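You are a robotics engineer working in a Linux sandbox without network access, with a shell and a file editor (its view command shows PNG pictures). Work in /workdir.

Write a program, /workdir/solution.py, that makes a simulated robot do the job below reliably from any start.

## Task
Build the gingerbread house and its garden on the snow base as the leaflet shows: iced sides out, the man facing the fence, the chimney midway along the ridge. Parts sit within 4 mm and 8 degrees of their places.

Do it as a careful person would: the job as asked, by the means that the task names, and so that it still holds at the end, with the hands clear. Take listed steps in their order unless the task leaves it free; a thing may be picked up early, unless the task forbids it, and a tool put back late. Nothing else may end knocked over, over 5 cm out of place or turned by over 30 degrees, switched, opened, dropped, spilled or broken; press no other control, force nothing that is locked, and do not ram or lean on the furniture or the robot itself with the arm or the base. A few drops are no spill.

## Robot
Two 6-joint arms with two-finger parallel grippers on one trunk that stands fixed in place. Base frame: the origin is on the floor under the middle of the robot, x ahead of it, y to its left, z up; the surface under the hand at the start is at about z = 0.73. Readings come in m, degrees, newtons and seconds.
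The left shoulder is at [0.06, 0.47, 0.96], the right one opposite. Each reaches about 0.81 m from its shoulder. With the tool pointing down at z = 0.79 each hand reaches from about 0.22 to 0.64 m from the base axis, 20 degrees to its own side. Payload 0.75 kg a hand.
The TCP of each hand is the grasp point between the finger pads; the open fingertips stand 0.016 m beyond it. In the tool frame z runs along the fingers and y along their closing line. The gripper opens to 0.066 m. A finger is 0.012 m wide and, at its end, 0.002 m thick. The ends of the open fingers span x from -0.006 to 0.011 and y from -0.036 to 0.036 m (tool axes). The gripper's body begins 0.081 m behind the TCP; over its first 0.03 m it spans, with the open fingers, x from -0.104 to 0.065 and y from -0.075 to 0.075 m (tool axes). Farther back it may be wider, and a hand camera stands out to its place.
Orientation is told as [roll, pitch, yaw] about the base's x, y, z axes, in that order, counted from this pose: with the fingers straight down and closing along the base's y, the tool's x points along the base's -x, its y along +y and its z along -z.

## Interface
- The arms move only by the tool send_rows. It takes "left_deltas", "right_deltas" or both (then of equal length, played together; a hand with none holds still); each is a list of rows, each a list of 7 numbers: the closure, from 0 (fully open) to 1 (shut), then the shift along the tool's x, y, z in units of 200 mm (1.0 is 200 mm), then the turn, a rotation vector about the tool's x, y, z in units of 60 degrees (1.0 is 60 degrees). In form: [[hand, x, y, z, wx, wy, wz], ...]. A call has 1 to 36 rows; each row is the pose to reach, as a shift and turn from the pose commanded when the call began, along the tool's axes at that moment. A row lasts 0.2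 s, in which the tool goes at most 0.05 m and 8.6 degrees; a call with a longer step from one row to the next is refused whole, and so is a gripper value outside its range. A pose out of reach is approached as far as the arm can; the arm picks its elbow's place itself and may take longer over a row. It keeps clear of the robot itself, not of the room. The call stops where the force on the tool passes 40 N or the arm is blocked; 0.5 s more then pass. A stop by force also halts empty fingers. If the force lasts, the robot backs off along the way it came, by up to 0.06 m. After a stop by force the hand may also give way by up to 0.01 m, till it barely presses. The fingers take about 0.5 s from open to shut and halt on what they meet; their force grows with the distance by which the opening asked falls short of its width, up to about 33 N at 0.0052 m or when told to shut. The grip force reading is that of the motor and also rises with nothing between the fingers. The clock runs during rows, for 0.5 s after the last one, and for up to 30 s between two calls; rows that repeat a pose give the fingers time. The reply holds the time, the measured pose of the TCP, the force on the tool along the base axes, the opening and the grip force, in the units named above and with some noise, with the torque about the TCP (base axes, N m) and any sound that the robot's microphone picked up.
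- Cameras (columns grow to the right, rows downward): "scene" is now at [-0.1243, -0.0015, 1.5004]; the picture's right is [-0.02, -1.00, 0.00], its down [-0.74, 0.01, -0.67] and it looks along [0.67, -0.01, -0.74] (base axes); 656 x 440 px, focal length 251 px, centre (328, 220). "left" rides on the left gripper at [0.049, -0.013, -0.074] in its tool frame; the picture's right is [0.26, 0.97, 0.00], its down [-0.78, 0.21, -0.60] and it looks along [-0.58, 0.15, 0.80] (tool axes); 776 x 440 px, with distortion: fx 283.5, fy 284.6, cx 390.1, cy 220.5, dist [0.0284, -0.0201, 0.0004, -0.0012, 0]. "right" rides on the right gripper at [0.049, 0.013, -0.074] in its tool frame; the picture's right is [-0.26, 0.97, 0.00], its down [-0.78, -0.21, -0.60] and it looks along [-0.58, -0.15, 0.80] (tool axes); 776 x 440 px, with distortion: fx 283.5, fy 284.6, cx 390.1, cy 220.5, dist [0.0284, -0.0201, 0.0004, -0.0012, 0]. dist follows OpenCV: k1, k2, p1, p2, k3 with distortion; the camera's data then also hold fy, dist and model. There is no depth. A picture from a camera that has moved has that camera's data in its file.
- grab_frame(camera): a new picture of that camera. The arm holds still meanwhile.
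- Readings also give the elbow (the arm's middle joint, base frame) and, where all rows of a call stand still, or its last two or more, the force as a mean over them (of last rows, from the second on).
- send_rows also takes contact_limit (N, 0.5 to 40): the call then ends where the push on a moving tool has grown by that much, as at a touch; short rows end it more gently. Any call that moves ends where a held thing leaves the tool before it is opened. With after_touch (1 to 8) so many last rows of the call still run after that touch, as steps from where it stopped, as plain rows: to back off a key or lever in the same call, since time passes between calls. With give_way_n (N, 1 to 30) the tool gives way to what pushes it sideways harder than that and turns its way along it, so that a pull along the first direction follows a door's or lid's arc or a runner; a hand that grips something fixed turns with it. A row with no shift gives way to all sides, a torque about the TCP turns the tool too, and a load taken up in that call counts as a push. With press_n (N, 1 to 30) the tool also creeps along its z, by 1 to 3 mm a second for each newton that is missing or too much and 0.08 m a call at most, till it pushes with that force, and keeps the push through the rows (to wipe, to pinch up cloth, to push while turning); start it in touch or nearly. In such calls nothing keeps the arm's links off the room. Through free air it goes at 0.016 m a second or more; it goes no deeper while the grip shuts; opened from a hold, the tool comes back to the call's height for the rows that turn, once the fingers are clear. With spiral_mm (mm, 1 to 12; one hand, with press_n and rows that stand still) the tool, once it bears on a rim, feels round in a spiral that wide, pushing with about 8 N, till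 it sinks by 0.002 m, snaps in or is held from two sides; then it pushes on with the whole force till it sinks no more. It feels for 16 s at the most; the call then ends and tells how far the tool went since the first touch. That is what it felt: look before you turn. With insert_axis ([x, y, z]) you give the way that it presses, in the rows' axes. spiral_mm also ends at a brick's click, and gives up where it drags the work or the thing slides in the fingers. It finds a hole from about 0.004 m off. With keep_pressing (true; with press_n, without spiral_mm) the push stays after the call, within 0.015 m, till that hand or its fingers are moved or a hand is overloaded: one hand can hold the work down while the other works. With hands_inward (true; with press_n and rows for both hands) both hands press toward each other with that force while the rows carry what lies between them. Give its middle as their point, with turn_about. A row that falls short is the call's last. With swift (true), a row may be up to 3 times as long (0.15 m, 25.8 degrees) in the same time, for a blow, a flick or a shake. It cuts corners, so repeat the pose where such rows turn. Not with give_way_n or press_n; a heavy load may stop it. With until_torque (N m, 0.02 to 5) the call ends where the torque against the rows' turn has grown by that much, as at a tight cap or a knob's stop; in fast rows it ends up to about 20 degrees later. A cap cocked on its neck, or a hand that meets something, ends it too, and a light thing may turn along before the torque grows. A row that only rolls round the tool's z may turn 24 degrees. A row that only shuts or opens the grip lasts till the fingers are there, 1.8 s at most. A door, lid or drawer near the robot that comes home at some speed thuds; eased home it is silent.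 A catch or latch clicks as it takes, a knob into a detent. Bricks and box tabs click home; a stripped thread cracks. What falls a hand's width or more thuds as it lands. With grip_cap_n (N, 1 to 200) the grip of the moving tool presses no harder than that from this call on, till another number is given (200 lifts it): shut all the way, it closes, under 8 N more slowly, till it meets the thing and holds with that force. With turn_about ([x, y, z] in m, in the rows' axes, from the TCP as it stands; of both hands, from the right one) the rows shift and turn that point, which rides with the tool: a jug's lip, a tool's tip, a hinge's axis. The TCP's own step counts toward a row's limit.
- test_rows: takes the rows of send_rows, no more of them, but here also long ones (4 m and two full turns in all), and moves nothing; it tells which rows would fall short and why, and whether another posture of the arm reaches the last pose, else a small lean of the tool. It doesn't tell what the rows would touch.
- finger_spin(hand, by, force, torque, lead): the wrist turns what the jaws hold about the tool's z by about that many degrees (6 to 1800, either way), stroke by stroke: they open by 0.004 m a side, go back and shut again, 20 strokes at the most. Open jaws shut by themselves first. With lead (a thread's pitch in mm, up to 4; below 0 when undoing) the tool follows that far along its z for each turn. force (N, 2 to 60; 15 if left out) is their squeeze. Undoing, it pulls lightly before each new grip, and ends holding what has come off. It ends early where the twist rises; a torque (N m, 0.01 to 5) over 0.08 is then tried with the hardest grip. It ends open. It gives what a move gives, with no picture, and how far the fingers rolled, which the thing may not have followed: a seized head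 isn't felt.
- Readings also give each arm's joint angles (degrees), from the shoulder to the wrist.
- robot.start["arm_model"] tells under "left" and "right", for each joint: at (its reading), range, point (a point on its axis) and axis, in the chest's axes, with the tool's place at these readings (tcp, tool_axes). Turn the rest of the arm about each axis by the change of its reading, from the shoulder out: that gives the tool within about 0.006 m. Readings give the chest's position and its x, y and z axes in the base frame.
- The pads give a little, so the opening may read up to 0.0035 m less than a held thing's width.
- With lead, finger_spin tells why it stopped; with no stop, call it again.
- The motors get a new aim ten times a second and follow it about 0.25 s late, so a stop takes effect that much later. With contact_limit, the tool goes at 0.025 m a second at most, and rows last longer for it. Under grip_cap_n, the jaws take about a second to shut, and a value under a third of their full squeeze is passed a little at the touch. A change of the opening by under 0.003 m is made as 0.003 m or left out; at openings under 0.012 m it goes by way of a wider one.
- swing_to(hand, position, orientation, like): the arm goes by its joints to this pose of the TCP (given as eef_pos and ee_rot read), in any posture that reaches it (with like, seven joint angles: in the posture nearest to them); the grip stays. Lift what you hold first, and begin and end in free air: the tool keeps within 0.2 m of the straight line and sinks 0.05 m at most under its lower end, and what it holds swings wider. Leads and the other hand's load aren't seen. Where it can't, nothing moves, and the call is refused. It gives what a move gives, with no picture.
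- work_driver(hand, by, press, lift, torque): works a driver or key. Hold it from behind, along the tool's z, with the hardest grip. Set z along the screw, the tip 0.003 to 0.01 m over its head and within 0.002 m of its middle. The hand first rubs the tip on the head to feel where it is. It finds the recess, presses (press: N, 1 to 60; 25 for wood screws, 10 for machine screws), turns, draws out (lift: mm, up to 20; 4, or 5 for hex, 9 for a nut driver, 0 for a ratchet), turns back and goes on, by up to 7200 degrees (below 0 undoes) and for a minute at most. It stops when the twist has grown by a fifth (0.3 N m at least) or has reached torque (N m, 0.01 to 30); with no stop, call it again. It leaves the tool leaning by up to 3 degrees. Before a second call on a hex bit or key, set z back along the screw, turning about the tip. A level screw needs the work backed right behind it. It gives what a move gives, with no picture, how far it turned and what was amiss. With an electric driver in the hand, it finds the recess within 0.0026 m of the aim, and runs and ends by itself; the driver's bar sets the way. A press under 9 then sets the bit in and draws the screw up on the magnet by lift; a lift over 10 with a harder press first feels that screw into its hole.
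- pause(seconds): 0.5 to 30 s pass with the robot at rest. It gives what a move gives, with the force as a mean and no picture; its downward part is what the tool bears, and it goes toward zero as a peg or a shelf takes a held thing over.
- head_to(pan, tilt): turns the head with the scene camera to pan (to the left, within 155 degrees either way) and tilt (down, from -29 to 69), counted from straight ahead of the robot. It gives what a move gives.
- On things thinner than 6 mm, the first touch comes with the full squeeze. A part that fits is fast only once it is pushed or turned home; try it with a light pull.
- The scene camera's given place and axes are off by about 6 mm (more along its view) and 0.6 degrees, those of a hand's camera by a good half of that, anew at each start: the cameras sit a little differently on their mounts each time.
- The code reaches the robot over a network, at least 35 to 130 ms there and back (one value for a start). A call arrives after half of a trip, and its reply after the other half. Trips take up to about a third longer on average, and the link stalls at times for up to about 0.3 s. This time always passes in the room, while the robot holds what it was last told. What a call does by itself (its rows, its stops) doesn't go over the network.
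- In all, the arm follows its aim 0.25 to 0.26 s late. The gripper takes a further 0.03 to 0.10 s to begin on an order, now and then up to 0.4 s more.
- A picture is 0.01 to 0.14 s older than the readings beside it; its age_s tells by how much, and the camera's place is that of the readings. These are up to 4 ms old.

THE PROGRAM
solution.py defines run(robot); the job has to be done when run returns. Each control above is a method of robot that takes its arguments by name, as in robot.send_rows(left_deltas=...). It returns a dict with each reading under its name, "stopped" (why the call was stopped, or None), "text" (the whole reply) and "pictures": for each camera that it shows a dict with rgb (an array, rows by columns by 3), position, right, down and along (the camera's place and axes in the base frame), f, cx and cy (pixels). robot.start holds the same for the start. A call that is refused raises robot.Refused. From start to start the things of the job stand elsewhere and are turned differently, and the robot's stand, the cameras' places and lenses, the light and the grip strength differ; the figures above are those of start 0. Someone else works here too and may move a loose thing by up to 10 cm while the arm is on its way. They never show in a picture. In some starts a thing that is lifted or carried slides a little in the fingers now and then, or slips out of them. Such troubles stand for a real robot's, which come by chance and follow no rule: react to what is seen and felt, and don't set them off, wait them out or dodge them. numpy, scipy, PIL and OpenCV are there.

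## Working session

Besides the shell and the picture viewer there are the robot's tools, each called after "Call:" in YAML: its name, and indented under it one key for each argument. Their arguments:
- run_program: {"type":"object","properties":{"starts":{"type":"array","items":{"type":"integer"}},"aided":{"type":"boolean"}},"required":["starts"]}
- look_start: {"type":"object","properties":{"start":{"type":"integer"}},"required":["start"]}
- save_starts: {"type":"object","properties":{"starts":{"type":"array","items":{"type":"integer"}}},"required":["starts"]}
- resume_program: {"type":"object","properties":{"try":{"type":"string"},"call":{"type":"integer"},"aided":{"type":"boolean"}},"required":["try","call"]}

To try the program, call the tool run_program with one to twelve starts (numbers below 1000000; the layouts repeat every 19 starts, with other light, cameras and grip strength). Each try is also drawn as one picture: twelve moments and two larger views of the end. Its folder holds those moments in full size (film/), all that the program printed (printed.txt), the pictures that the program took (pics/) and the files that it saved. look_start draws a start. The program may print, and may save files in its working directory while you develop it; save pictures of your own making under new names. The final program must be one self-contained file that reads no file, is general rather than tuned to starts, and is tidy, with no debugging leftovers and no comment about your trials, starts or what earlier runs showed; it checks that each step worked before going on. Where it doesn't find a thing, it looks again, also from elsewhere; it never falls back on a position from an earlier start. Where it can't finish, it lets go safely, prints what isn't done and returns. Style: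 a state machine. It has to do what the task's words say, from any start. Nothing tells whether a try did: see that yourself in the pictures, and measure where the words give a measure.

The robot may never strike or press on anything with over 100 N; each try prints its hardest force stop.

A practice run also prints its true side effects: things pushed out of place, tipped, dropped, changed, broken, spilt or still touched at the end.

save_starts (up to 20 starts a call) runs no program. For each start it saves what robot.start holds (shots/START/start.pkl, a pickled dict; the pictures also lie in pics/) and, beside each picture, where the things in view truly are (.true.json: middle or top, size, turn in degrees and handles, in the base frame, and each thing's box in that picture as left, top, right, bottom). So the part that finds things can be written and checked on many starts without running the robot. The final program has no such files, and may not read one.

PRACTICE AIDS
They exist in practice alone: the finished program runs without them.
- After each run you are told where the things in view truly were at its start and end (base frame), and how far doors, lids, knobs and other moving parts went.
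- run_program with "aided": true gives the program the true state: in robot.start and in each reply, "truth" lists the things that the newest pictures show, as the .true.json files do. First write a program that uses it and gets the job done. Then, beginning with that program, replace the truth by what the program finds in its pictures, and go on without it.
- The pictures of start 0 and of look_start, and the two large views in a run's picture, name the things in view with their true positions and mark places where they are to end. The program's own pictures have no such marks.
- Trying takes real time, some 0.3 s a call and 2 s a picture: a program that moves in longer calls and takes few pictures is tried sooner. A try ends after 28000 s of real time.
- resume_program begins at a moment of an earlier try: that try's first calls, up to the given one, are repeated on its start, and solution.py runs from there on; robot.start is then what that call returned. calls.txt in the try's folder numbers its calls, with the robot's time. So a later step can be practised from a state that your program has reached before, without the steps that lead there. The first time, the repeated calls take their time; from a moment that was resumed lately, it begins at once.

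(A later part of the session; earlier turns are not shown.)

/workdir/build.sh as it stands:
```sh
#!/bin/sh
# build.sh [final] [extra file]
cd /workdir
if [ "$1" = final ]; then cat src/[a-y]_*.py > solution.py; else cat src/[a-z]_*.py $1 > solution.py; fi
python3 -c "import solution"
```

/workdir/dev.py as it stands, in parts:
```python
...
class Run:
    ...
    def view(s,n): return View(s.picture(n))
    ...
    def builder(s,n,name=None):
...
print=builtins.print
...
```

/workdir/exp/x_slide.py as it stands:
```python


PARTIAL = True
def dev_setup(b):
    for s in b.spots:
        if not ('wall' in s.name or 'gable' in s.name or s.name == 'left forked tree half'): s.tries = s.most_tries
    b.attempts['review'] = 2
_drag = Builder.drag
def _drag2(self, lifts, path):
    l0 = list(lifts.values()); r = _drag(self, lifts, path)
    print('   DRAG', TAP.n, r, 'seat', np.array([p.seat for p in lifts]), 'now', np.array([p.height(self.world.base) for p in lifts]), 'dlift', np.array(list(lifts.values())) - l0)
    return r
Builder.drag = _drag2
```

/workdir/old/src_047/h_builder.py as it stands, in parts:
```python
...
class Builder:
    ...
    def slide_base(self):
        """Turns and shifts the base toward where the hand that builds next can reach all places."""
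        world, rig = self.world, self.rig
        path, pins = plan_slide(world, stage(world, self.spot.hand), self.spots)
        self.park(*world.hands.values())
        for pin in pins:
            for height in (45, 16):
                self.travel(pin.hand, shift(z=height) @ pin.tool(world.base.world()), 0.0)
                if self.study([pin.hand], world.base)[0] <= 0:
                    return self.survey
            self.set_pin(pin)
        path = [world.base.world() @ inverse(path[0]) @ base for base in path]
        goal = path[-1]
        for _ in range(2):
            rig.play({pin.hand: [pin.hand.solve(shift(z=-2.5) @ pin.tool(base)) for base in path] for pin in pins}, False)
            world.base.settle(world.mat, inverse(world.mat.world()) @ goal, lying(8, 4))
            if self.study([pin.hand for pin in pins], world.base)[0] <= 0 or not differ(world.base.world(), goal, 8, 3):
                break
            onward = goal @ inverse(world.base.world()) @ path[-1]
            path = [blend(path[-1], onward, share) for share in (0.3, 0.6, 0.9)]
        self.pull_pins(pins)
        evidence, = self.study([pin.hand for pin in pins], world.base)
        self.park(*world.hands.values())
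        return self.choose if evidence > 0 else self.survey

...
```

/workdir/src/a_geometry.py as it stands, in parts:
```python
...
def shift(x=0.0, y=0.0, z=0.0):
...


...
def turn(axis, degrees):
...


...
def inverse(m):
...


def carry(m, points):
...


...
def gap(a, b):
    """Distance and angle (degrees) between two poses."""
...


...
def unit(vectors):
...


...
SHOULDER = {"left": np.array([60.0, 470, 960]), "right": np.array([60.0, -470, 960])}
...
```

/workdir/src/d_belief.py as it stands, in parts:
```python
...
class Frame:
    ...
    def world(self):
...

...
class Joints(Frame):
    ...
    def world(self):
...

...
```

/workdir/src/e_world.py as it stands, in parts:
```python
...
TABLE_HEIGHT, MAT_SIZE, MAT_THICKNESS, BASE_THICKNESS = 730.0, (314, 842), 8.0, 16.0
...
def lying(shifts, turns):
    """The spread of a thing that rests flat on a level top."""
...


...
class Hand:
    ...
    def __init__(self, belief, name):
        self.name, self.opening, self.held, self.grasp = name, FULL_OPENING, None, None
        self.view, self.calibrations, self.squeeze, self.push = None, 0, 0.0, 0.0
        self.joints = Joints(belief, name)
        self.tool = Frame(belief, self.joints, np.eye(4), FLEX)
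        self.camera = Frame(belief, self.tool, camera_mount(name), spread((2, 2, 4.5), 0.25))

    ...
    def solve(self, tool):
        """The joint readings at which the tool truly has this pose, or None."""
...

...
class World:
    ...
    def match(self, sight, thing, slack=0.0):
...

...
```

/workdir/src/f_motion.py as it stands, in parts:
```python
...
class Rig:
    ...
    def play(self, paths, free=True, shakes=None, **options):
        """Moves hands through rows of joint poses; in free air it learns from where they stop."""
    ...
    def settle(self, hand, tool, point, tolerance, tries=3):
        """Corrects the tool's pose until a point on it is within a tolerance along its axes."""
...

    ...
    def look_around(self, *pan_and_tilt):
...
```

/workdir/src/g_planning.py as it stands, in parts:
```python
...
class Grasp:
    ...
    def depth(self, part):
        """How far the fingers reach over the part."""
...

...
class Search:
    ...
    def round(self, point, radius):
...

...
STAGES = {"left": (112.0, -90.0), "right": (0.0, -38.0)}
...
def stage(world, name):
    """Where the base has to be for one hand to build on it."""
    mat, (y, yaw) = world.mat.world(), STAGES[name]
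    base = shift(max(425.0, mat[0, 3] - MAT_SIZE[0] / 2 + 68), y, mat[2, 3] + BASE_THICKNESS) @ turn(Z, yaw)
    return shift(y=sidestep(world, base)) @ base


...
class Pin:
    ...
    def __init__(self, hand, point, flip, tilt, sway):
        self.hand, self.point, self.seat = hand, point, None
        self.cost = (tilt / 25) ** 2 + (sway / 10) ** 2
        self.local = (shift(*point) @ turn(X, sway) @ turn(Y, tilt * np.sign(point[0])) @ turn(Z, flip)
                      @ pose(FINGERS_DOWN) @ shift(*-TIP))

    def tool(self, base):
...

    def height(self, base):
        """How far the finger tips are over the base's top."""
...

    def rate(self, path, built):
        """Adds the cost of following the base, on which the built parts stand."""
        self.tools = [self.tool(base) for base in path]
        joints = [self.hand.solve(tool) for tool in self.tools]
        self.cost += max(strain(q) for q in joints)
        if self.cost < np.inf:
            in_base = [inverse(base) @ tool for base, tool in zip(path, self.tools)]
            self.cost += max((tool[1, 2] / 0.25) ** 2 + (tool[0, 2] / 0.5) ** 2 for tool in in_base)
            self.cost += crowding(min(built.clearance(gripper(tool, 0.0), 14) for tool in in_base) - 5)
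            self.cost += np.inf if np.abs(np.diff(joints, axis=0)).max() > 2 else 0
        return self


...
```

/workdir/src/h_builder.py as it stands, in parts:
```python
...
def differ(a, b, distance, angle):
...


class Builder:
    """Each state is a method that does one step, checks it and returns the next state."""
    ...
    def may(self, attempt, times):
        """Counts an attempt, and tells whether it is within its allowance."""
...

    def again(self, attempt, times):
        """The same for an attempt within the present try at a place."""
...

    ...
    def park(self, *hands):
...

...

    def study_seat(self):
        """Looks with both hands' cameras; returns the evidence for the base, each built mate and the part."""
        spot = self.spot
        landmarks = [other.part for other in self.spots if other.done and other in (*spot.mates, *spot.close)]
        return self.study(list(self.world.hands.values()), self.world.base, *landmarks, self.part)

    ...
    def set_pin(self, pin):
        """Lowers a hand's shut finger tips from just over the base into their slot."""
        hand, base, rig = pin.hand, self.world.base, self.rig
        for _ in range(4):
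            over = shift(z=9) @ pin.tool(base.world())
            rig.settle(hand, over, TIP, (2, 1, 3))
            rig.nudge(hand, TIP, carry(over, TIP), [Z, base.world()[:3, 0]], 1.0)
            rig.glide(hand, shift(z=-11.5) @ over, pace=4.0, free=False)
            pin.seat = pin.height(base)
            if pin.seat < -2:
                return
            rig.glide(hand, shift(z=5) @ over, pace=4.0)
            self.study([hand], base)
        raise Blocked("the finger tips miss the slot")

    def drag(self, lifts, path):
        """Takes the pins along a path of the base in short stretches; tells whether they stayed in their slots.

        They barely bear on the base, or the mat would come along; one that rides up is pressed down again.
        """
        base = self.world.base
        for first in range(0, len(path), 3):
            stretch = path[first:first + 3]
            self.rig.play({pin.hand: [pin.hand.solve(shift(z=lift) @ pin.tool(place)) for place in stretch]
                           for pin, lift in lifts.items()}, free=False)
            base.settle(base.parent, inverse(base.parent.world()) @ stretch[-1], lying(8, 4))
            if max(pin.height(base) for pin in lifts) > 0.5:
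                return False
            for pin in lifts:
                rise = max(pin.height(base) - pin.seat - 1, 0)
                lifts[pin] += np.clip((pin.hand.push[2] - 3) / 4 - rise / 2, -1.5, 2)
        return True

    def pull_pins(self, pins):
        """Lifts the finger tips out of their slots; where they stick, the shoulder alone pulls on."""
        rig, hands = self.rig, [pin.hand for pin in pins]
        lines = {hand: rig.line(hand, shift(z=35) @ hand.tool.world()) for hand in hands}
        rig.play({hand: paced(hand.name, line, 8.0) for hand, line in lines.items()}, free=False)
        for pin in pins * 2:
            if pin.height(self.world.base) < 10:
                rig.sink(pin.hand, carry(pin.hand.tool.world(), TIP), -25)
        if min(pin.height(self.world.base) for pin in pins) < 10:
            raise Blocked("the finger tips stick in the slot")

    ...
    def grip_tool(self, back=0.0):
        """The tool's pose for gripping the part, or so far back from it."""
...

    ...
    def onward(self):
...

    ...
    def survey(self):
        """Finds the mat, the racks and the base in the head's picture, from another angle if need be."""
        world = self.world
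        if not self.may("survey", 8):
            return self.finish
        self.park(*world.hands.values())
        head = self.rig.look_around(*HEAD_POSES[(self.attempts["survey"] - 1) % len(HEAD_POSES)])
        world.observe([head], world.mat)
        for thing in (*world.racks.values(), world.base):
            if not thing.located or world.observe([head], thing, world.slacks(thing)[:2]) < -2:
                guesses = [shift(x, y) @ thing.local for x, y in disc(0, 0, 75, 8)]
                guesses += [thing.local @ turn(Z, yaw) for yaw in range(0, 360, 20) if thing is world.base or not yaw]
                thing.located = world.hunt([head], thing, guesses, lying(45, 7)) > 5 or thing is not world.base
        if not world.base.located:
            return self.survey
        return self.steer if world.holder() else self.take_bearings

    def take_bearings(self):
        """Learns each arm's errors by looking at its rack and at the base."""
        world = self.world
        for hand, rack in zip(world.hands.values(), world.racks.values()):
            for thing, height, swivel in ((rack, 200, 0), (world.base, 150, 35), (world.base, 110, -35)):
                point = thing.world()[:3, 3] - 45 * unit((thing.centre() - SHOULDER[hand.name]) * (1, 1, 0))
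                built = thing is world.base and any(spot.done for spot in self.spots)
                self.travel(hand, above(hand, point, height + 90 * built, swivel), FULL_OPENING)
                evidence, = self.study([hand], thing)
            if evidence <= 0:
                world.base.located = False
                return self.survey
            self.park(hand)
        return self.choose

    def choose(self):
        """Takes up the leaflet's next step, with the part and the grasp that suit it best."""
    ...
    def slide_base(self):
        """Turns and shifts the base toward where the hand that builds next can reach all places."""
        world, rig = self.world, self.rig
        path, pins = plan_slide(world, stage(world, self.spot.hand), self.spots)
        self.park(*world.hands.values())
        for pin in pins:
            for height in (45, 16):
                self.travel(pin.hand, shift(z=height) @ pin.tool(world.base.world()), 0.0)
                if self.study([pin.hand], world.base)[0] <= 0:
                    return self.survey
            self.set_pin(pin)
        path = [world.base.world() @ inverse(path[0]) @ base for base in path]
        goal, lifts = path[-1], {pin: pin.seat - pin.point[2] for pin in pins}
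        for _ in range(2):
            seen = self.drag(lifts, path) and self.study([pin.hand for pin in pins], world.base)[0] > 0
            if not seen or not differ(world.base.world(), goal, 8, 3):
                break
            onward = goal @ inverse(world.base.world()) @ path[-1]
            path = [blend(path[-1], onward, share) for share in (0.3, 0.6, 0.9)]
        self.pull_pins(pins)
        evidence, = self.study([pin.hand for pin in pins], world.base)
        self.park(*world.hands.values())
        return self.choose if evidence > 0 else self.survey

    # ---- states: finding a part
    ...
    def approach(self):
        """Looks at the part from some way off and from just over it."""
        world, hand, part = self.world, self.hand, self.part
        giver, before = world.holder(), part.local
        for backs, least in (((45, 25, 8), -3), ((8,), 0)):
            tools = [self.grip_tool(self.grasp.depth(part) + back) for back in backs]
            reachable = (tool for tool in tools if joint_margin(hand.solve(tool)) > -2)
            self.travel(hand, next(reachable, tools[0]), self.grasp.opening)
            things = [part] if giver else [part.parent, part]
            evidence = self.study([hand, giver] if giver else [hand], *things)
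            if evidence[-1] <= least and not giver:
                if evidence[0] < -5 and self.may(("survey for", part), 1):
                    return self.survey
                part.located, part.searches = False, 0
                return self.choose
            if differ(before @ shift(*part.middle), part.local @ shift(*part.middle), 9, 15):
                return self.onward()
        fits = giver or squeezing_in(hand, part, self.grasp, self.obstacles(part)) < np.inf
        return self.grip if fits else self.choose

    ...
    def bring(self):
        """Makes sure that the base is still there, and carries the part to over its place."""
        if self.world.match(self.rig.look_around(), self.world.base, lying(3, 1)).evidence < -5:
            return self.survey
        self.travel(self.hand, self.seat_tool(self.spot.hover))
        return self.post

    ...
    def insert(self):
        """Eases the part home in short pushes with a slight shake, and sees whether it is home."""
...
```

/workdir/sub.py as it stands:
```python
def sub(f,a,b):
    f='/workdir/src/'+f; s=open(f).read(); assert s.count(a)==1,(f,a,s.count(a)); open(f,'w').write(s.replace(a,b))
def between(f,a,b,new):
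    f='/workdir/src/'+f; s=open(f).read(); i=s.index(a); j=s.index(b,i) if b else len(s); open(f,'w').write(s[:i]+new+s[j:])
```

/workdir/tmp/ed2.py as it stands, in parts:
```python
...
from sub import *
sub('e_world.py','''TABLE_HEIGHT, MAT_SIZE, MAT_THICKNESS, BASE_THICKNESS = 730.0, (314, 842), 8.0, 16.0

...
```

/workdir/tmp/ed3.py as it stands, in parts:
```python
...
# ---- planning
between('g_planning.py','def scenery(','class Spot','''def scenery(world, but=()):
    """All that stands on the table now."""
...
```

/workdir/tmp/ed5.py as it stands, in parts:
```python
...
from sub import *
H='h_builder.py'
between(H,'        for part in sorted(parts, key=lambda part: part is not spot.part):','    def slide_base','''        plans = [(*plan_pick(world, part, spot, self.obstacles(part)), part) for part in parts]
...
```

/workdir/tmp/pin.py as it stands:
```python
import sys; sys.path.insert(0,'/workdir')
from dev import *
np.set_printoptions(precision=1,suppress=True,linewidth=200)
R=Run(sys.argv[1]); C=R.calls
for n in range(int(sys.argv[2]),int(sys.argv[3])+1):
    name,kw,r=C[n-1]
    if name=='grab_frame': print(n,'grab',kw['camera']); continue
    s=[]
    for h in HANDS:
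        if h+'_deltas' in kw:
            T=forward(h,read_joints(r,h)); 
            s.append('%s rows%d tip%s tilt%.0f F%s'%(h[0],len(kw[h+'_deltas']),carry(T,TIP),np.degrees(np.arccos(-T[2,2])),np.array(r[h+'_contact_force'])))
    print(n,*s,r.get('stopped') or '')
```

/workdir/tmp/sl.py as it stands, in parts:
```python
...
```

Call:
run_program:
  starts: [158,177,196,155,160,163]
  aided: true

```text
start 158: the program ran to its end; ended at 453 s after 261 calls; force stops 0; side effects: none; picture: runs/051_start158/film.png
truly, at the start (base frame, m): snow base middle [0.371, 0.117, 0.746], turned -88.0 degrees; gingerbread side wall middle [0.357, 0.335, 0.776], turned -90.0 degrees; gingerbread side wall middle [0.409, 0.335, 0.776], turned -90.0 degrees; gingerbread front gable middle [0.617, 0.335, 0.797], turned -90.0 degrees; gingerbread back gable middle [0.565, 0.335, 0.797], turned -90.0 degrees; gingerbread roof panel middle [0.461, 0.335, 0.784], turned -90.0 degrees; gingerbread roof panel middle [0.513, 0.335, 0.784], turned -90.0 degrees; gingerbread chimney middle [0.567, -0.325, 0.773], turned -90.0 degrees; forked tree half middle [0.432, -0.235, 0.771], turned -90.0 degrees; pointed tree half middle [0.497, -0.235, 0.774], turned -90.0 degrees; forked tree half middle [0.432, -0.325, 0.771], turned -90.0 degrees; pointed tree half middle [0.497, -0.325, 0.774], turned -90.0 degrees; gingerbread fence middle [0.367, -0.231, 0.76], turned -90.0 degrees; gingerbread fence middle [0.367, -0.329, 0.76], turned -90.0 degrees; gingerbread man middle [0.562, -0.223, 0.771], turned -90.0 degrees; red lollipop middle [0.629, -0.315, 0.772], turned -90.0 degrees
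truly, at the end (base frame, m): snow base middle [0.43, -0.002, 0.746], turned -41.0 degrees; gingerbread side wall middle [0.488, -0.005, 0.782], turned 49.0 degrees; gingerbread side wall middle [0.42, 0.054, 0.782], turned -131.0 degrees; gingerbread front gable middle [0.428, -0.006, 0.813], turned -41.0 degrees; gingerbread back gable middle [0.481, 0.055, 0.813], turned 139.0 degrees; gingerbread roof panel middle [0.501, 0.325, 0.784], turned -93.0 degrees; gingerbread roof panel middle [0.555, 0.322, 0.784], turned -93.0 degrees; gingerbread chimney middle [0.576, -0.339, 0.773], turned -93.0 degrees; forked tree half middle [0.327, 0.036, 0.776], turned 139.0 degrees; pointed tree half middle [0.51, -0.246, 0.774], turned -93.0 degrees; forked tree half middle [0.441, -0.333, 0.771], turned -93.0 degrees; pointed tree half middle [0.506, -0.336, 0.774], turned -93.0 degrees; gingerbread fence middle [0.38, -0.236, 0.76], turned -93.0 degrees; gingerbread fence middle [0.376, -0.334, 0.76], turned -93.0 degrees; gingerbread man middle [0.575, -0.237, 0.771], turned -93.0 degrees; red lollipop middle [0.638, -0.332, 0.772], turned -93.0 degrees
NOTES 47 stopped in row 13 (left hand): the; 260 not done: right lollipop; 260 not done: left lollipop
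OFF [] calls 261 t 453.1 real 706 cpu 60

start 177: the program ran to its end; ended at 393 s after 230 calls; force stops 0; side effects: none; picture: runs/051_start177/film.png
truly, at the start (base frame, m): snow base middle [0.371, 0.117, 0.746], turned -88.0 degrees; gingerbread side wall middle [0.357, 0.335, 0.776], turned -90.0 degrees; gingerbread side wall middle [0.409, 0.335, 0.776], turned -90.0 degrees; gingerbread front gable middle [0.617, 0.335, 0.797], turned -90.0 degrees; gingerbread back gable middle [0.565, 0.335, 0.797], turned -90.0 degrees; gingerbread roof panel middle [0.461, 0.335, 0.784], turned -90.0 degrees; gingerbread roof panel middle [0.513, 0.335, 0.784], turned -90.0 degrees; gingerbread chimney middle [0.567, -0.325, 0.773], turned -90.0 degrees; forked tree half middle [0.432, -0.235, 0.771], turned -90.0 degrees; pointed tree half middle [0.497, -0.235, 0.774], turned -90.0 degrees; forked tree half middle [0.432, -0.325, 0.771], turned -90.0 degrees; pointed tree half middle [0.497, -0.325, 0.774], turned -90.0 degrees; gingerbread fence middle [0.367, -0.231, 0.76], turned -90.0 degrees; gingerbread fence middle [0.367, -0.329, 0.76], turned -90.0 degrees; gingerbread man middle [0.562, -0.223, 0.771], turned -90.0 degrees; red lollipop middle [0.629, -0.315, 0.772], turned -90.0 degrees
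truly, at the end (base frame, m): snow base middle [0.427, -0.001, 0.746], turned -40.0 degrees; gingerbread side wall middle [0.485, -0.003, 0.782], turned 50.0 degrees; gingerbread side wall middle [0.416, 0.055, 0.782], turned -130.0 degrees; gingerbread front gable middle [0.424, -0.004, 0.813], turned -40.0 degrees; gingerbread back gable middle [0.476, 0.057, 0.813], turned 140.0 degrees; gingerbread roof panel middle [0.462, 0.335, 0.784], turned -90.0 degrees; gingerbread roof panel middle [0.514, 0.335, 0.784], turned -90.0 degrees; gingerbread chimney middle [0.567, -0.326, 0.773], turned -90.0 degrees; forked tree half middle [0.325, 0.035, 0.776], turned 140.0 degrees; pointed tree half middle [0.497, -0.235, 0.774], turned -90.0 degrees; forked tree half middle [0.432, -0.325, 0.771], turned -90.0 degrees; pointed tree half middle [0.497, -0.325, 0.774], turned -90.0 degrees; gingerbread fence middle [0.367, -0.231, 0.76], turned -90.0 degrees; gingerbread fence middle [0.367, -0.329, 0.76], turned -90.0 degrees; gingerbread man middle [0.562, -0.224, 0.771], turned -90.0 degrees; red lollipop middle [0.629, -0.316, 0.772], turned -90.0 degrees
NOTES 229 not done: right lollipop; 229 not done: left lollipop
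OFF [] calls 230 t 392.6 real 610 cpu 44

start 196: the program ran to its end; ended at 418 s after 245 calls; force stops 0; side effects: none; picture: runs/051_start196/film.png
truly, at the start (base frame, m): snow base middle [0.371, 0.117, 0.746], turned -88.0 degrees; gingerbread side wall middle [0.357, 0.335, 0.776], turned -90.0 degrees; gingerbread side wall middle [0.409, 0.335, 0.776], turned -90.0 degrees; gingerbread front gable middle [0.617, 0.335, 0.797], turned -90.0 degrees; gingerbread back gable middle [0.565, 0.335, 0.797], turned -90.0 degrees; gingerbread roof panel middle [0.461, 0.335, 0.784], turned -90.0 degrees; gingerbread roof panel middle [0.513, 0.335, 0.784], turned -90.0 degrees; gingerbread chimney middle [0.567, -0.325, 0.773], turned -90.0 degrees; forked tree half middle [0.432, -0.235, 0.771], turned -90.0 degrees; pointed tree half middle [0.497, -0.235, 0.774], turned -90.0 degrees; forked tree half middle [0.432, -0.325, 0.771], turned -90.0 degrees; pointed tree half middle [0.497, -0.325, 0.774], turned -90.0 degrees; gingerbread fence middle [0.367, -0.231, 0.76], turned -90.0 degrees; gingerbread fence middle [0.367, -0.329, 0.76], turned -90.0 degrees; gingerbread man middle [0.562, -0.223, 0.771], turned -90.0 degrees; red lollipop middle [0.629, -0.315, 0.772], turned -90.0 degrees
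truly, at the end (base frame, m): snow base middle [0.429, -0.004, 0.746], turned -39.0 degrees; gingerbread side wall middle [0.486, -0.005, 0.782], turned 51.0 degrees; gingerbread side wall middle [0.417, 0.052, 0.782], turned -129.0 degrees; gingerbread front gable middle [0.427, -0.008, 0.813], turned -39.0 degrees; gingerbread back gable middle [0.477, 0.054, 0.813], turned 140.0 degrees; gingerbread roof panel middle [0.462, 0.334, 0.784], turned -90.0 degrees; gingerbread roof panel middle [0.514, 0.334, 0.784], turned -90.0 degrees; gingerbread chimney middle [0.567, -0.326, 0.773], turned -90.0 degrees; forked tree half middle [0.433, -0.236, 0.771], turned -90.0 degrees; pointed tree half middle [0.498, -0.236, 0.774], turned -90.0 degrees; forked tree half middle [0.325, 0.03, 0.776], turned 141.0 degrees; pointed tree half middle [0.498, -0.326, 0.774], turned -90.0 degrees; gingerbread fence middle [0.368, -0.232, 0.76], turned -90.0 degrees; gingerbread fence middle [0.368, -0.33, 0.76], turned -90.0 degrees; gingerbread man middle [0.563, -0.224, 0.771], turned -90.0 degrees; red lollipop middle [0.63, -0.316, 0.772], turned -90.0 degrees
NOTES 244 not done: right lollipop; 244 not done: left lollipop
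OFF [] calls 245 t 418.1 real 635 cpu 48

start 155: the program ran to its end; ended at 501 s after 310 calls; force stops 0; side effects: none; picture: runs/051_start155/film.png
truly, at the start (base frame, m): snow base middle [0.546, 0.036, 0.746], turned 90.0 degrees; gingerbread side wall middle [0.409, 0.327, 0.776], turned -90.0 degrees; gingerbread side wall middle [0.461, 0.327, 0.776], turned -90.0 degrees; gingerbread front gable middle [0.669, 0.326, 0.797], turned -90.0 degrees; gingerbread back gable middle [0.617, 0.326, 0.797], turned -90.0 degrees; gingerbread roof panel middle [0.513, 0.327, 0.784], turned -90.0 degrees; gingerbread roof panel middle [0.565, 0.327, 0.784], turned -90.0 degrees; gingerbread chimney middle [0.617, -0.334, 0.773], turned -90.0 degrees; forked tree half middle [0.482, -0.243, 0.771], turned -90.0 degrees; pointed tree half middle [0.547, -0.243, 0.774], turned -90.0 degrees; forked tree half middle [0.482, -0.333, 0.771], turned -90.0 degrees; pointed tree half middle [0.547, -0.333, 0.774], turned -90.0 degrees; gingerbread fence middle [0.417, -0.239, 0.76], turned -90.0 degrees; gingerbread fence middle [0.417, -0.337, 0.76], turned -90.0 degrees; gingerbread man middle [0.612, -0.231, 0.771], turned -90.0 degrees; red lollipop middle [0.679, -0.324, 0.772], turned -90.0 degrees
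truly, at the end (base frame, m): snow base middle [0.45, 0.004, 0.746], turned -38.0 degrees; gingerbread side wall middle [0.507, 0.004, 0.782], turned 53.0 degrees; gingerbread side wall middle [0.436, 0.059, 0.782], turned -127.0 degrees; gingerbread front gable middle [0.447, 0.0, 0.813], turned -38.0 degrees; gingerbread back gable middle [0.497, 0.064, 0.814], turned 142.0 degrees; gingerbread roof panel middle [0.514, 0.327, 0.784], turned -90.0 degrees; gingerbread roof panel middle [0.566, 0.327, 0.784], turned -90.0 degrees; gingerbread chimney middle [0.617, -0.334, 0.773], turned -90.0 degrees; forked tree half middle [0.346, 0.035, 0.776], turned -38.0 degrees; pointed tree half middle [0.547, -0.243, 0.774], turned -90.0 degrees; forked tree half middle [0.482, -0.333, 0.771], turned -90.0 degrees; pointed tree half middle [0.547, -0.333, 0.774], turned -90.0 degrees; gingerbread fence middle [0.417, -0.239, 0.76], turned -90.0 degrees; gingerbread fence middle [0.417, -0.337, 0.76], turned -90.0 degrees; gingerbread man middle [0.612, -0.232, 0.771], turned -90.0 degrees; red lollipop middle [0.679, -0.324, 0.772], turned -90.0 degrees
NOTES 309 not done: right lollipop; 309 not done: left lollipop
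OFF [] calls 310 t 500.5 real 788 cpu 57

start 160: the program ran to its end; ended at 464 s after 284 calls; force stops 0; side effects: none; picture: runs/051_start160/film.png
truly, at the start (base frame, m): snow base middle [0.489, 0.014, 0.746], turned -22.0 degrees; gingerbread side wall middle [0.357, 0.335, 0.776], turned -90.0 degrees; gingerbread side wall middle [0.409, 0.335, 0.776], turned -90.0 degrees; gingerbread front gable middle [0.617, 0.335, 0.797], turned -90.0 degrees; gingerbread back gable middle [0.565, 0.335, 0.797], turned -90.0 degrees; gingerbread roof panel middle [0.461, 0.335, 0.784], turned -90.0 degrees; gingerbread roof panel middle [0.513, 0.335, 0.784], turned -90.0 degrees; gingerbread chimney middle [0.567, -0.325, 0.773], turned -90.0 degrees; forked tree half middle [0.432, -0.235, 0.771], turned -90.0 degrees; pointed tree half middle [0.497, -0.235, 0.774], turned -90.0 degrees; forked tree half middle [0.432, -0.325, 0.771], turned -90.0 degrees; pointed tree half middle [0.497, -0.325, 0.774], turned -90.0 degrees; gingerbread fence middle [0.367, -0.231, 0.76], turned -90.0 degrees; gingerbread fence middle [0.367, -0.329, 0.76], turned -90.0 degrees; gingerbread man middle [0.562, -0.223, 0.771], turned -90.0 degrees; red lollipop middle [0.629, -0.315, 0.772], turned -90.0 degrees
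truly, at the end (base frame, m): snow base middle [0.432, 0.002, 0.746], turned -39.0 degrees; gingerbread side wall middle [0.489, 0.002, 0.782], turned 52.0 degrees; gingerbread side wall middle [0.418, 0.058, 0.782], turned -128.0 degrees; gingerbread front gable middle [0.43, -0.001, 0.813], turned -39.0 degrees; gingerbread back gable middle [0.479, 0.061, 0.813], turned 141.0 degrees; gingerbread roof panel middle [0.461, 0.334, 0.784], turned -90.0 degrees; gingerbread roof panel middle [0.513, 0.334, 0.784], turned -90.0 degrees; gingerbread chimney middle [0.567, -0.326, 0.773], turned -90.0 degrees; forked tree half middle [0.327, 0.035, 0.776], turned 142.0 degrees; pointed tree half middle [0.497, -0.236, 0.774], turned -90.0 degrees; forked tree half middle [0.432, -0.326, 0.771], turned -90.0 degrees; pointed tree half middle [0.497, -0.326, 0.774], turned -90.0 degrees; gingerbread fence middle [0.367, -0.232, 0.76], turned -90.0 degrees; gingerbread fence middle [0.367, -0.33, 0.76], turned -90.0 degrees; gingerbread man middle [0.562, -0.224, 0.771], turned -90.0 degrees; red lollipop middle [0.629, -0.316, 0.772], turned -90.0 degrees
NOTES 283 not done: right lollipop; 283 not done: left lollipop
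OFF [] calls 284 t 464.4 real 696 cpu 56

start 163: the program ran to its end; ended at 411 s after 261 calls; force stops 0; side effects: none; picture: runs/051_start163/film.png
truly, at the start (base frame, m): snow base middle [0.449, 0.089, 0.746], turned -38.0 degrees; gingerbread side wall middle [0.357, 0.335, 0.776], turned -90.0 degrees; gingerbread side wall middle [0.409, 0.335, 0.776], turned -90.0 degrees; gingerbread front gable middle [0.617, 0.335, 0.797], turned -90.0 degrees; gingerbread back gable middle [0.565, 0.335, 0.797], turned -90.0 degrees; gingerbread roof panel middle [0.461, 0.335, 0.784], turned -90.0 degrees; gingerbread roof panel middle [0.513, 0.335, 0.784], turned -90.0 degrees; gingerbread chimney middle [0.567, -0.325, 0.773], turned -90.0 degrees; forked tree half middle [0.432, -0.235, 0.771], turned -90.0 degrees; pointed tree half middle [0.497, -0.235, 0.774], turned -90.0 degrees; forked tree half middle [0.432, -0.325, 0.771], turned -90.0 degrees; pointed tree half middle [0.497, -0.325, 0.774], turned -90.0 degrees; gingerbread fence middle [0.367, -0.231, 0.76], turned -90.0 degrees; gingerbread fence middle [0.367, -0.329, 0.76], turned -90.0 degrees; gingerbread man middle [0.562, -0.223, 0.771], turned -90.0 degrees; red lollipop middle [0.597, -0.216, 0.754], turned 4.0 degrees
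truly, at the end (base frame, m): snow base middle [0.432, 0.002, 0.746], turned -39.0 degrees; gingerbread side wall middle [0.489, 0.001, 0.782], turned 50.0 degrees; gingerbread side wall middle [0.419, 0.058, 0.782], turned -130.0 degrees; gingerbread front gable middle [0.429, -0.001, 0.813], turned -39.0 degrees; gingerbread back gable middle [0.48, 0.06, 0.814], turned 141.0 degrees; gingerbread roof panel middle [0.461, 0.335, 0.784], turned -90.0 degrees; gingerbread roof panel middle [0.513, 0.335, 0.784], turned -90.0 degrees; gingerbread chimney middle [0.567, -0.325, 0.773], turned -90.0 degrees; forked tree half middle [0.432, -0.235, 0.771], turned -90.0 degrees; pointed tree half middle [0.497, -0.235, 0.774], turned -90.0 degrees; forked tree half middle [0.328, 0.036, 0.776], turned -39.0 degrees; pointed tree half middle [0.497, -0.325, 0.774], turned -90.0 degrees; gingerbread fence middle [0.367, -0.231, 0.76], turned -90.0 degrees; gingerbread fence middle [0.367, -0.329, 0.76], turned -90.0 degrees; gingerbread man middle [0.562, -0.223, 0.771], turned -90.0 degrees; red lollipop middle [0.598, -0.216, 0.754], turned 4.0 degrees
NOTES 260 not done: right lollipop; 260 not done: left lollipop
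OFF [] calls 261 t 411.4 real 638 cpu 47
```

```bash
cd /workdir; cat runs/051_start*/trace.txt | grep -c DRAG; cat runs/051_start*/trace.txt | grep "DRAG.*False"; grep -n "STOP" -B8 -A8 runs/051_start158/trace.txt | cut -c1-220; python3 tmp/sl.py 051_start158 | cut -c1-400; python3 tmp/pin.py 051_start158 38 52; cat runs/051_start158/printed.txt | tail -5
```

```text
28
   DRAG 32 False seat [-5.5 -4.1] now [-3.1  0.8] dlift [-1.5  0.4]
27-CHOOSE [left wall] call 41 t=77 real=108 cpu=10
28-    grasp left [-5.1 59.6 -0.  89.9  3.9  3.9] 0.1 final [404.7 335.7 774.8]
29-APPROACH [left wall] call 41 t=77 real=108 cpu=10
30-      plate rack NO | #44l e-22 q0.24 s75 z4.8 d6.6/2.0
31-      wall ok | #44l e21 q0.96 s36 z3.0 d8.9/4.1
32-      plate rack ok | #46l e13 q0.63 s86 z2.4 d42.5/2.5
33-      wall ok | #46l e23 q0.91 s24 z2.3 d8.5/3.9
34-GRIP [left wall] call 46 t=83 real=115 cpu=11
35:   STOP 47 stopped in row 13 (left hand): the force on the tool changed by as much as was asked; the commanded pose now lies on the row's line, as far along as the tool got
36-blocked: stopped in row 13 (left hand): the force on the tool changed by as much as was asked; the commanded pose now lies on the row's line, as far along as the tool got
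37-BACK_OFF [left wall] call 47 t=87 real=120 cpu=11
38-CHOOSE [left wall] call 49 t=92 real=126 cpu=11
39-    grasp left [-2.3 60.3 -0.  89.9 -3.9 -3.9] 0.0 final [448.5 331.2 777.9]
40-APPROACH [left wall] call 49 t=92 real=126 cpu=11
41-      plate rack ok | #51l e10 q0.51 s72 z0.7 d0.7/0.2
42-      wall ok | #51l e5 q0.54 s46 z0.8 d2.4/3.7
43-      plate rack ok | #53l e19 q0.64 s76 z1.7 d0.9/0.1
== 051_start158
18 base [371. 117. -88.] [420. 110. -92.] man moved [ 13. -14.  -3.] 32 z[24.  5.] h[23.  5.] 33 z[7. 7.] h[11. 14.] 34 z[3. 4.] h[7. 9.] choose
198 base [420. 110. -92.] [430.  -2. -41.] man moved [0. 0. 0.] 213 z[-2. -3.] h[ 6. 10.] 214 z[ 5. -2.] h[6. 7.] 215 z[3. 2.] h[6. 3.] 216 z[ 8. 11.] h[12. 10.] 217 z[0. 8.] h[5. 9.] 220 z[ 9. 10.] h[14. 12.] choose
38 grab left
39 grab right
40 r rows22 tip[ 243.6 -527.1 1038.9] tilt3 F[ 3.2 -0.6  1.8] 
41 l rows19 tip[ 251.6  518.7 1036.6] tilt1 F[2.8 1.1 0.1] 
42 l rows16 tip[407.6 338.9 863.9] tilt5 F[-3.2  1.9  1. ] 
43 l rows1 tip[408.2 338.3 862.8] tilt5 F[-2.3  0.5 -0.2] 
44 grab left
45 l rows2 tip[403.8 330.1 826.5] tilt4 F[-0.6  0.1  2.4] 
46 grab left
47 l rows14 tip[439.2 326.6 806.6] tilt6 F[-1.4  0.8  7.8] stopped in row 13 (left hand): the force on the tool changed by as much as was asked; the commanded pose now lies on the row's line, as far along as the tool got
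48 l rows8 tip[440.6 330.3 838. ] tilt7 F[ 0.3 -0.5 -3. ] 
49 r rows8 tip[ 241.9 -528.7 1070.8] tilt3 F[-1.9  1.  -2.9] 
50 l rows2 tip[455.3 318.8 862.8] tilt6 F[-2.9  1.3 -0.7] 
51 grab left
52 l rows2 tip[458.9 322.3 827. ] tilt10 F[-3.6  1.4  0.5] 
NOTES 47 stopped in row 13 (left hand): the; 260 not done: right lollipop; 260 not done: left lollipop
OFF [] calls 261 t 453.1 real 706 cpu 60
```

```bash
cd /workdir; python3 tmp/pin.py 051_start158 19 37;  sed -n 15,27p runs/051_start158/trace.txt | cut -c1-200; python3 - <<'E'
from dev import *
R=Run('051_start158')
for n in (16,20,22,27,29,35,36,38,44,46,51,53):
    t=R.calls[n-1][2].get('truth') or []
    print(n,[(x['name'][-9:],np.round(np.array(x['centre'][:2])*1000).tolist(),x['yaw']) for x in t if any(k in x['name'] for k in ('snow','wall','front'))])
E
```

```text
19 l rows19 tip[326.  215.4 794.8] tilt2 F[-0.8  1.   1.5] 
20 grab left
21 l rows1 tip[326.6 217.8 765.5] tilt2 F[ 1.3 -0.2  1.8] 
22 grab left
23 l rows2 tip[325.9 219.2 757.2] tilt2 F[ 0.5 -0.6  2.3] 
24 l rows5 tip[325.9 217.3 746.2] tilt2 F[-4.6  3.6  6.3] 
25 r rows22 tip[335.7   4.4 789.1] tilt13 F[-2.4 -4.4  1.3] 
26 grab right
27 r rows1 tip[336.5   9.5 762.2] tilt14 F[0.9 0.3 1.3] 
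28 grab right
29 r rows3 tip[335.6   9.7 754.8] tilt14 F[-0.3  0.8  1.7] 
30 r rows1 tip[334.    9.2 753.4] tilt14 F[0.8 1.1 1.8] 
31 r rows5 tip[335.1   8.  744.9] tilt14 F[0.6 0.3 7.3] 
32 l rows3 tip[330.6 213.5 746.3] tilt1 F[-18.2  13.3  24.2] r rows3 tip[338.4   4.8 744.9] tilt14 F[-4.4 -2.5  5.3] 
33 l rows3 tip[361.5 211.9 746.3] tilt1 F[-8.7  7.1  7. ] r rows3 tip[360.2   2.6 744.8] tilt13 F[ -9.4 -10.4   7.3] 
34 l rows2 tip[382.9 212.3 746.7] tilt1 F[-6.3  3.7  2.9] r rows2 tip[376.1   3.7 745.3] tilt13 F[-6.6 -6.2  4.2] 
35 grab left
36 grab right
37 l rows7 tip[382.8 212.3 780.1] tilt1 F[ 0.  -0.7 -2.2] r rows7 tip[376.9   2.6 778.4] tilt13 F[ 2.   3.8 -2.7] 
CHOOSE [None] call 18 t=41 real=43 cpu=6
SLIDE_BASE [left wall] call 18 t=41 real=43 cpu=6
      base ok | #20l e41 q0.81 s128 z1.2 d1.3/0.5
      base ok | #22l e48 q0.86 s120 z1.4 d0.1/0.2
      nudge #23 0 [0.1] [0.1]
      base ok | #26r e56 q0.94 s162 z1.8 d1.2/0.7
      base ok | #28r e58 q0.93 s150 z2.0 d0.9/0.3
      nudge #30 0 [0.4] [0.4]
   DRAG 34 True seat [-8.3 -5.6] now [-8.  -5.2] dlift [3. 2.]
      base ok | #35l e44 q0.89 s94 z1.0 d7.1/1.6 | #36r e42 q0.80 s144 z2.2 d6.9/1.4
      base ok | #38l e49 q0.87 s122 z1.5 d0.7/0.1 | #39r e55 q0.92 s153 z2.8 d1.3/0.2
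    base [418.5 113.9 752.1   0.1   0.3 -91.4] [([0.42, 0.11, 0.746], -92.0)]
CHOOSE [left wall] call 41 t=77 real=108 cpu=10
16 [('snow base', [371.0, 117.0], -88.0), ('side wall', [357.0, 335.0], -90.0), ('side wall', [409.0, 335.0], -90.0), ('ont gable', [617.0, 335.0], -90.0)]
20 [('snow base', [371.0, 117.0], -88.0), ('side wall', [357.0, 335.0], -90.0), ('side wall', [409.0, 335.0], -90.0), ('ont gable', [617.0, 335.0], -90.0)]
22 [('snow base', [371.0, 117.0], -88.0), ('side wall', [357.0, 335.0], -90.0), ('side wall', [409.0, 335.0], -90.0), ('ont gable', [617.0, 335.0], -90.0)]
27 [('snow base', [371.0, 117.0], -88.0), ('side wall', [357.0, 335.0], -90.0), ('side wall', [409.0, 335.0], -90.0), ('ont gable', [617.0, 335.0], -90.0)]
29 [('snow base', [371.0, 117.0], -88.0), ('side wall', [357.0, 335.0], -90.0), ('side wall', [409.0, 335.0], -90.0), ('ont gable', [617.0, 335.0], -90.0)]
35 [('snow base', [420.0, 110.0], -92.0), ('side wall', [399.0, 330.0], -93.0), ('side wall', [451.0, 327.0], -93.0), ('ont gable', [660.0, 318.0], -93.0)]
36 [('snow base', [420.0, 110.0], -92.0), ('side wall', [399.0, 330.0], -93.0), ('side wall', [451.0, 327.0], -93.0), ('ont gable', [660.0, 318.0], -93.0)]
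38 [('snow base', [420.0, 110.0], -92.0), ('side wall', [399.0, 330.0], -93.0), ('side wall', [451.0, 327.0], -93.0), ('ont gable', [660.0, 318.0], -93.0)]
44 [('snow base', [420.0, 110.0], -92.0), ('side wall', [399.0, 330.0], -93.0), ('side wall', [451.0, 327.0], -93.0), ('ont gable', [660.0, 318.0], -93.0)]
46 [('snow base', [420.0, 110.0], -92.0), ('side wall', [399.0, 330.0], -93.0), ('side wall', [451.0, 327.0], -93.0), ('ont gable', [660.0, 318.0], -93.0)]
51 [('snow base', [420.0, 110.0], -92.0), ('side wall', [396.0, 330.0], -93.0), ('side wall', [453.0, 327.0], -93.0), ('ont gable', [660.0, 318.0], -93.0)]
53 [('snow base', [420.0, 110.0], -92.0), ('side wall', [396.0, 330.0], -93.0), ('side wall', [453.0, 327.0], -93.0), ('ont gable', [660.0, 318.0], -93.0)]
```

```bash
cd /workdir; cat > tmp/e.py <<'E'
import sys; sys.path.insert(0,'/workdir')
from sub import *
between('h_builder.py','    def drag(self','    def pull_pins','''    def drag(self, pins, path):
        """Takes the pins along a path of the base in short stretches; tells whether they stayed in their slots."""
        base = self.world.base
        for first in range(0, len(path), 3):
            stretch = path[first:first + 3]
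            self.rig.play({pin.hand: pin.follow(base, stretch) for pin in pins}, free=False)
            base.settle(base.parent, inverse(base.parent.world()) @ stretch[-1], lying(8, 4))
            if max(pin.height(base) for pin in pins) > 1:
                return False
            for pin in pins:
                pin.bear_lightly(base)
        return True

''')
sub('h_builder.py','''            pin.seat = pin.height(base)
            if pin.seat < -2:''','''            pin.seat = pin.level = max(pin.height(base), -6.5)
            if pin.seat < -2:''')
sub('h_builder.py','''        goal, lifts = path[-1], {pin: pin.seat - pin.point[2] for pin in pins}
''','''        goal = path[-1]
''')
sub('h_builder.py','self.drag(lifts, path)','self.drag(pins, path)')
sub('g_planning.py','self.hand, self.point, self.seat = hand, point, None','self.hand, self.point, self.seat, self.level = hand, point, point[2], point[2]')
sub('g_planning.py','''    def rate(self, path, built):''','''    def follow(self, base, path):
        """Joint poses that take the base along a path; pushing outward digs the tips in, so they then aim higher."""
        tip = carry(base.world(), self.point)
        outward = (carry(path[-1], self.point) - tip) @ unit((tip - SHOULDER[self.hand.name]) * (1, 1, 0))
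        lift = self.level - self.point[2] + np.clip(outward / 5, -1.5, 2.5)
        return [self.hand.solve(shift(z=lift) @ self.tool(place)) for place in path]

    def bear_lightly(self, base):
        """Aims lower where the tips ride up, and higher where they bear so hard that the mat might come along."""
        rise = max(self.height(base) - self.seat - 1, 0)
        self.level += np.clip((self.hand.push[2] - 3) / 4 - rise / 2, -1.5, 2)

    def rate(self, path, built):''')
sub('e_world.py','None, 0, 0.0, 0.0','None, 0, 0.0, np.zeros(3)')
E
python3 tmp/e.py; python3 - <<'E'
s=open('/workdir/exp/x_slide.py').read()
i=s.index('_drag = ')
s=s[:i]+'''_drag = Builder.drag
def _drag2(self, pins, path):
    r = _drag(self, pins, path)
    print('   DRAG', TAP.n, r, 'seat', np.array([p.seat for p in pins]), 'now', np.array([p.height(self.world.base) for p in pins]), 'level', np.array([p.level for p in pins]))
    return r
Builder.drag = _drag2
'''
open('/workdir/exp/x_slide.py','w').write(s)
s=s.replace("if not ('wall' in s.name or 'gable' in s.name or s.name == 'left forked tree half')","if not (s.name in ('left wall', 'left forked tree half'))")
open('/workdir/exp/x_slide1.py','w').write(s)
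E
grep -n "def ready" -A4 src/g_planning.py; sed -n '/def approach/,/def grip/p' src/h_builder.py | head -3; ./build.sh exp/x_slide1.py
```

```text
139:    def ready(self):
140-        return all(mate.done for mate in self.mates)
141-
142-    def variants(self):
143-        """The poses that look alike."""
    def approach(self):
        """Looks at the part from some way off and from just over it."""
        world, hand, part = self.world, self.hand, self.part
```

```bash
cd /workdir; sed -n '/    def match/,/    def hunt/p' src/e_world.py; cat > tmp/t.py <<'E'
import sys; sys.path.insert(0,'/workdir')
from dev import *
for run in ('051_start158','051_start177','050_start139','051_start155','051_start160','050_start146'):
    R=Run(run); st=R.L['states']
    n0=[st[k+1][2] for k,s in enumerate(st[:-1]) if s[0]=='slide_base' and st[k+2][0]=='approach'][0]
    b=R.builder(n0,'choose'); w=b.world
    n=[i+1 for i,c in enumerate(R.calls) if c[0]=='grab_frame' and c[1]['camera']=='scene' and i>n0][0]
    w.head.view=R.view(n)
    print(run,n0,n,[round(w.match(w.head,t,lying(3,1)).evidence,1) for t in (w.mat,*w.racks.values(),w.base)])
E
python3 tmp/t.py
```

```text
    def match(self, sight, thing, slack=0.0):
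        expected = inverse(sight.camera.world()) @ thing.world()
        prior = self.belief.doubt(sight.camera, thing) + slack
        return Match(sight.view, expected, prior, thing.pieces, self.surroundings(sight.camera, thing), self.rng)

    def observe(self, sights, thing, slacks=(0.0,)):
        """Refines a thing's place, and all that hangs on it; returns the evidence that it is there."""
        options = []
        for rank, slack in enumerate(slacks):
            matches = [self.match(sight, thing, slack) for sight in sights]
            options.append((sum(match.evidence for match in matches) - 3 * rank, -rank, matches))
            if all(match.settled() for match in matches):
                break
        evidence, rank, matches = max(options)
        if evidence <= 0:
            return evidence
        self.belief.loosen(thing, slacks[-rank])
        total = 0.0
        for k in np.argsort([-match.evidence for match in matches]):
            match = self.match(sights[k], thing) if total else matches[k]
            total += match.evidence
            if match.evidence > 0:
                self.belief.absorb(sights[k].camera, thing, match.place, match.prior, match.covariance)
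        return total

    def hunt(self, sights, thing, guesses, doubt):
051_start158 41 59 [np.float64(-11.9), np.float64(-13.8), np.float64(11.8), np.float64(-1.6), np.float64(25.2)]
051_start177 40 52 [np.float64(32.2), np.float64(16.6), np.float64(30.5), np.float64(7.7), np.float64(26.6)]
050_start139 39 51 [np.float64(-41.9), np.float64(-2.5), np.float64(6.4), np.float64(-6.0), np.float64(23.6)]
051_start155 106 117 [np.float64(35.2), np.float64(23.4), np.float64(31.8), np.float64(7.0), np.float64(27.3)]
051_start160 88 99 [np.float64(34.9), np.float64(14.2), np.float64(28.6), np.float64(6.9), np.float64(25.7)]
050_start146 88 99 [np.float64(39.5), np.float64(14.9), np.float64(32.1), np.float64(10.7), np.float64(24.5)]
```

```bash
cd /workdir; sed -n '/^class World/,/def holder/p' src/e_world.py; grep -n "stage(" src/*.py exp/dry.py
```

```text
class World:
    """Everything on the table, and the looking that keeps its places up to date."""

    def __init__(self):
        self.belief, self.rng = Belief(), np.random.default_rng(0)
        self.hands = {name: Hand(self.belief, name) for name in HANDS}
        self.head = SimpleNamespace(view=None, camera=Frame(self.belief, None, np.eye(4), spread(6, 0.6)))
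        top = TABLE_HEIGHT + MAT_THICKNESS
        mat = [Slab(rectangle(0, 0, *MAT_SIZE), -MAT_THICKNESS, 0, MAT, step=8)]
        self.mat = Thing(self.belief, "mat", mat, None, shift(470, 30, top), spread((70, 30, 3), (0.1, 0.1, 3)))
        self.base = Thing(self.belief, "base", base_shape(), self.mat, shift(z=BASE_THICKNESS), lying(80, 30))
        self.base.located = False
        self.racks = {name: Thing(self.belief, name, pieces, self.mat, local, lying(3, 1))
                      for name, (local, pieces) in RACKS.items()}
        self.parts = [Part(self.belief, kind, self.racks[rack], local) for kind, rack, local in PACKING]
        self.things = [self.mat, self.base, *self.racks.values(), *self.parts]
        self.table, self.backdrop = (
            Thing(self.belief, name, [Slab(outline, -30, high, WOOD, step=80)], self.mat, np.eye(4), spread(0, 0))
            for name, outline, high in (("table", rectangle(0, 0, 900, 1500), -MAT_THICKNESS),
                                        ("backdrop", rectangle(MAT_SIZE[0] / 2 + 200, 0, 160, 1500), 260)))

    def other(self, hand):
        return next(other for other in self.hands.values() if other is not hand)

    def holder(self):
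src/g_planning.py:574:def stage(world, name):
src/h_builder.py:254:        if parts and differ(world.base.world(), stage(world, spot.hand), 22, 8) and self.may(("slide", spot.hand), 6):
src/h_builder.py:268:        path, pins = plan_slide(world, stage(world, self.spot.hand), self.spots)
```

```bash
cd /workdir; cat > tmp/e.py <<'E'
import sys; sys.path.insert(0,'/workdir')
from sub import *
sub('e_world.py','''        self.base.located = False
''','''        self.base.located, self.mat_edge = False, np.inf
''')
sub('g_planning.py','''    mat, (y, yaw) = world.mat.world(), STAGES[name]
    base = shift(max(425.0, mat[0, 3] - MAT_SIZE[0] / 2 + 68), y, mat[2, 3] + BASE_THICKNESS) @ turn(Z, yaw)
''','''    y, yaw = STAGES[name]
    base = shift(max(425.0, world.mat_edge + 68), y, world.mat.world()[2, 3] + BASE_THICKNESS) @ turn(Z, yaw)
''')
sub('h_builder.py','''            self.park(hand)
        return self.choose
''','''            self.park(hand)
        world.mat_edge = min(world.mat_edge, world.mat.world()[0, 3] - MAT_SIZE[0] / 2)
        return self.choose
''')
sub('h_builder.py','''        if self.world.match(self.rig.look_around(), self.world.base, lying(3, 1)).evidence < -5:
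            return self.survey
''','''        if self.has_moved(self.world.base):
            return self.survey
''')
sub('h_builder.py','''    def study_seat(self):''','''    def has_moved(self, thing):
        """Whether the head's picture speaks against a large thing being where it was."""
        return self.world.match(self.rig.look_around(), thing, lying(3, 1)).evidence < -5

    def study_seat(self):''')
sub('h_builder.py','''        return self.choose if evidence > 0 else self.survey
''','''        return self.survey if evidence <= 0 or self.has_moved(world.mat) else self.choose
''')
sub('h_builder.py','''        fits = giver or''','''        if gap(hand.tool.world(), tools[0])[0] + gap(tools[0], self.grip_tool(self.grasp.depth(part) + 8))[0] > 20:
            return self.approach if self.again("approach", 2) else self.onward()
        fits = giver or''')
sub('h_builder.py','''        if gap(hand.tool.world(), tools[0])[0] + gap(tools[0], self.grip_tool(self.grasp.depth(part) + 8))[0] > 20:
''','''        if differ(tools[0], self.grip_tool(self.grasp.depth(part) + 8), 14, 20):
''')
sub('h_builder.py','if not self.may("survey", 8):','if not self.may("survey", 12):')
E
python3 tmp/e.py; ./build.sh && timeout 500 python3 exp/dry.py 0 -117 1 2>&1 | tail -2 | cut -c1-300; ./build.sh
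```

```text
NOTES 479 hand lolli
OFF [] calls 581 t 768.4999999999998 real 31 cpu 34
```

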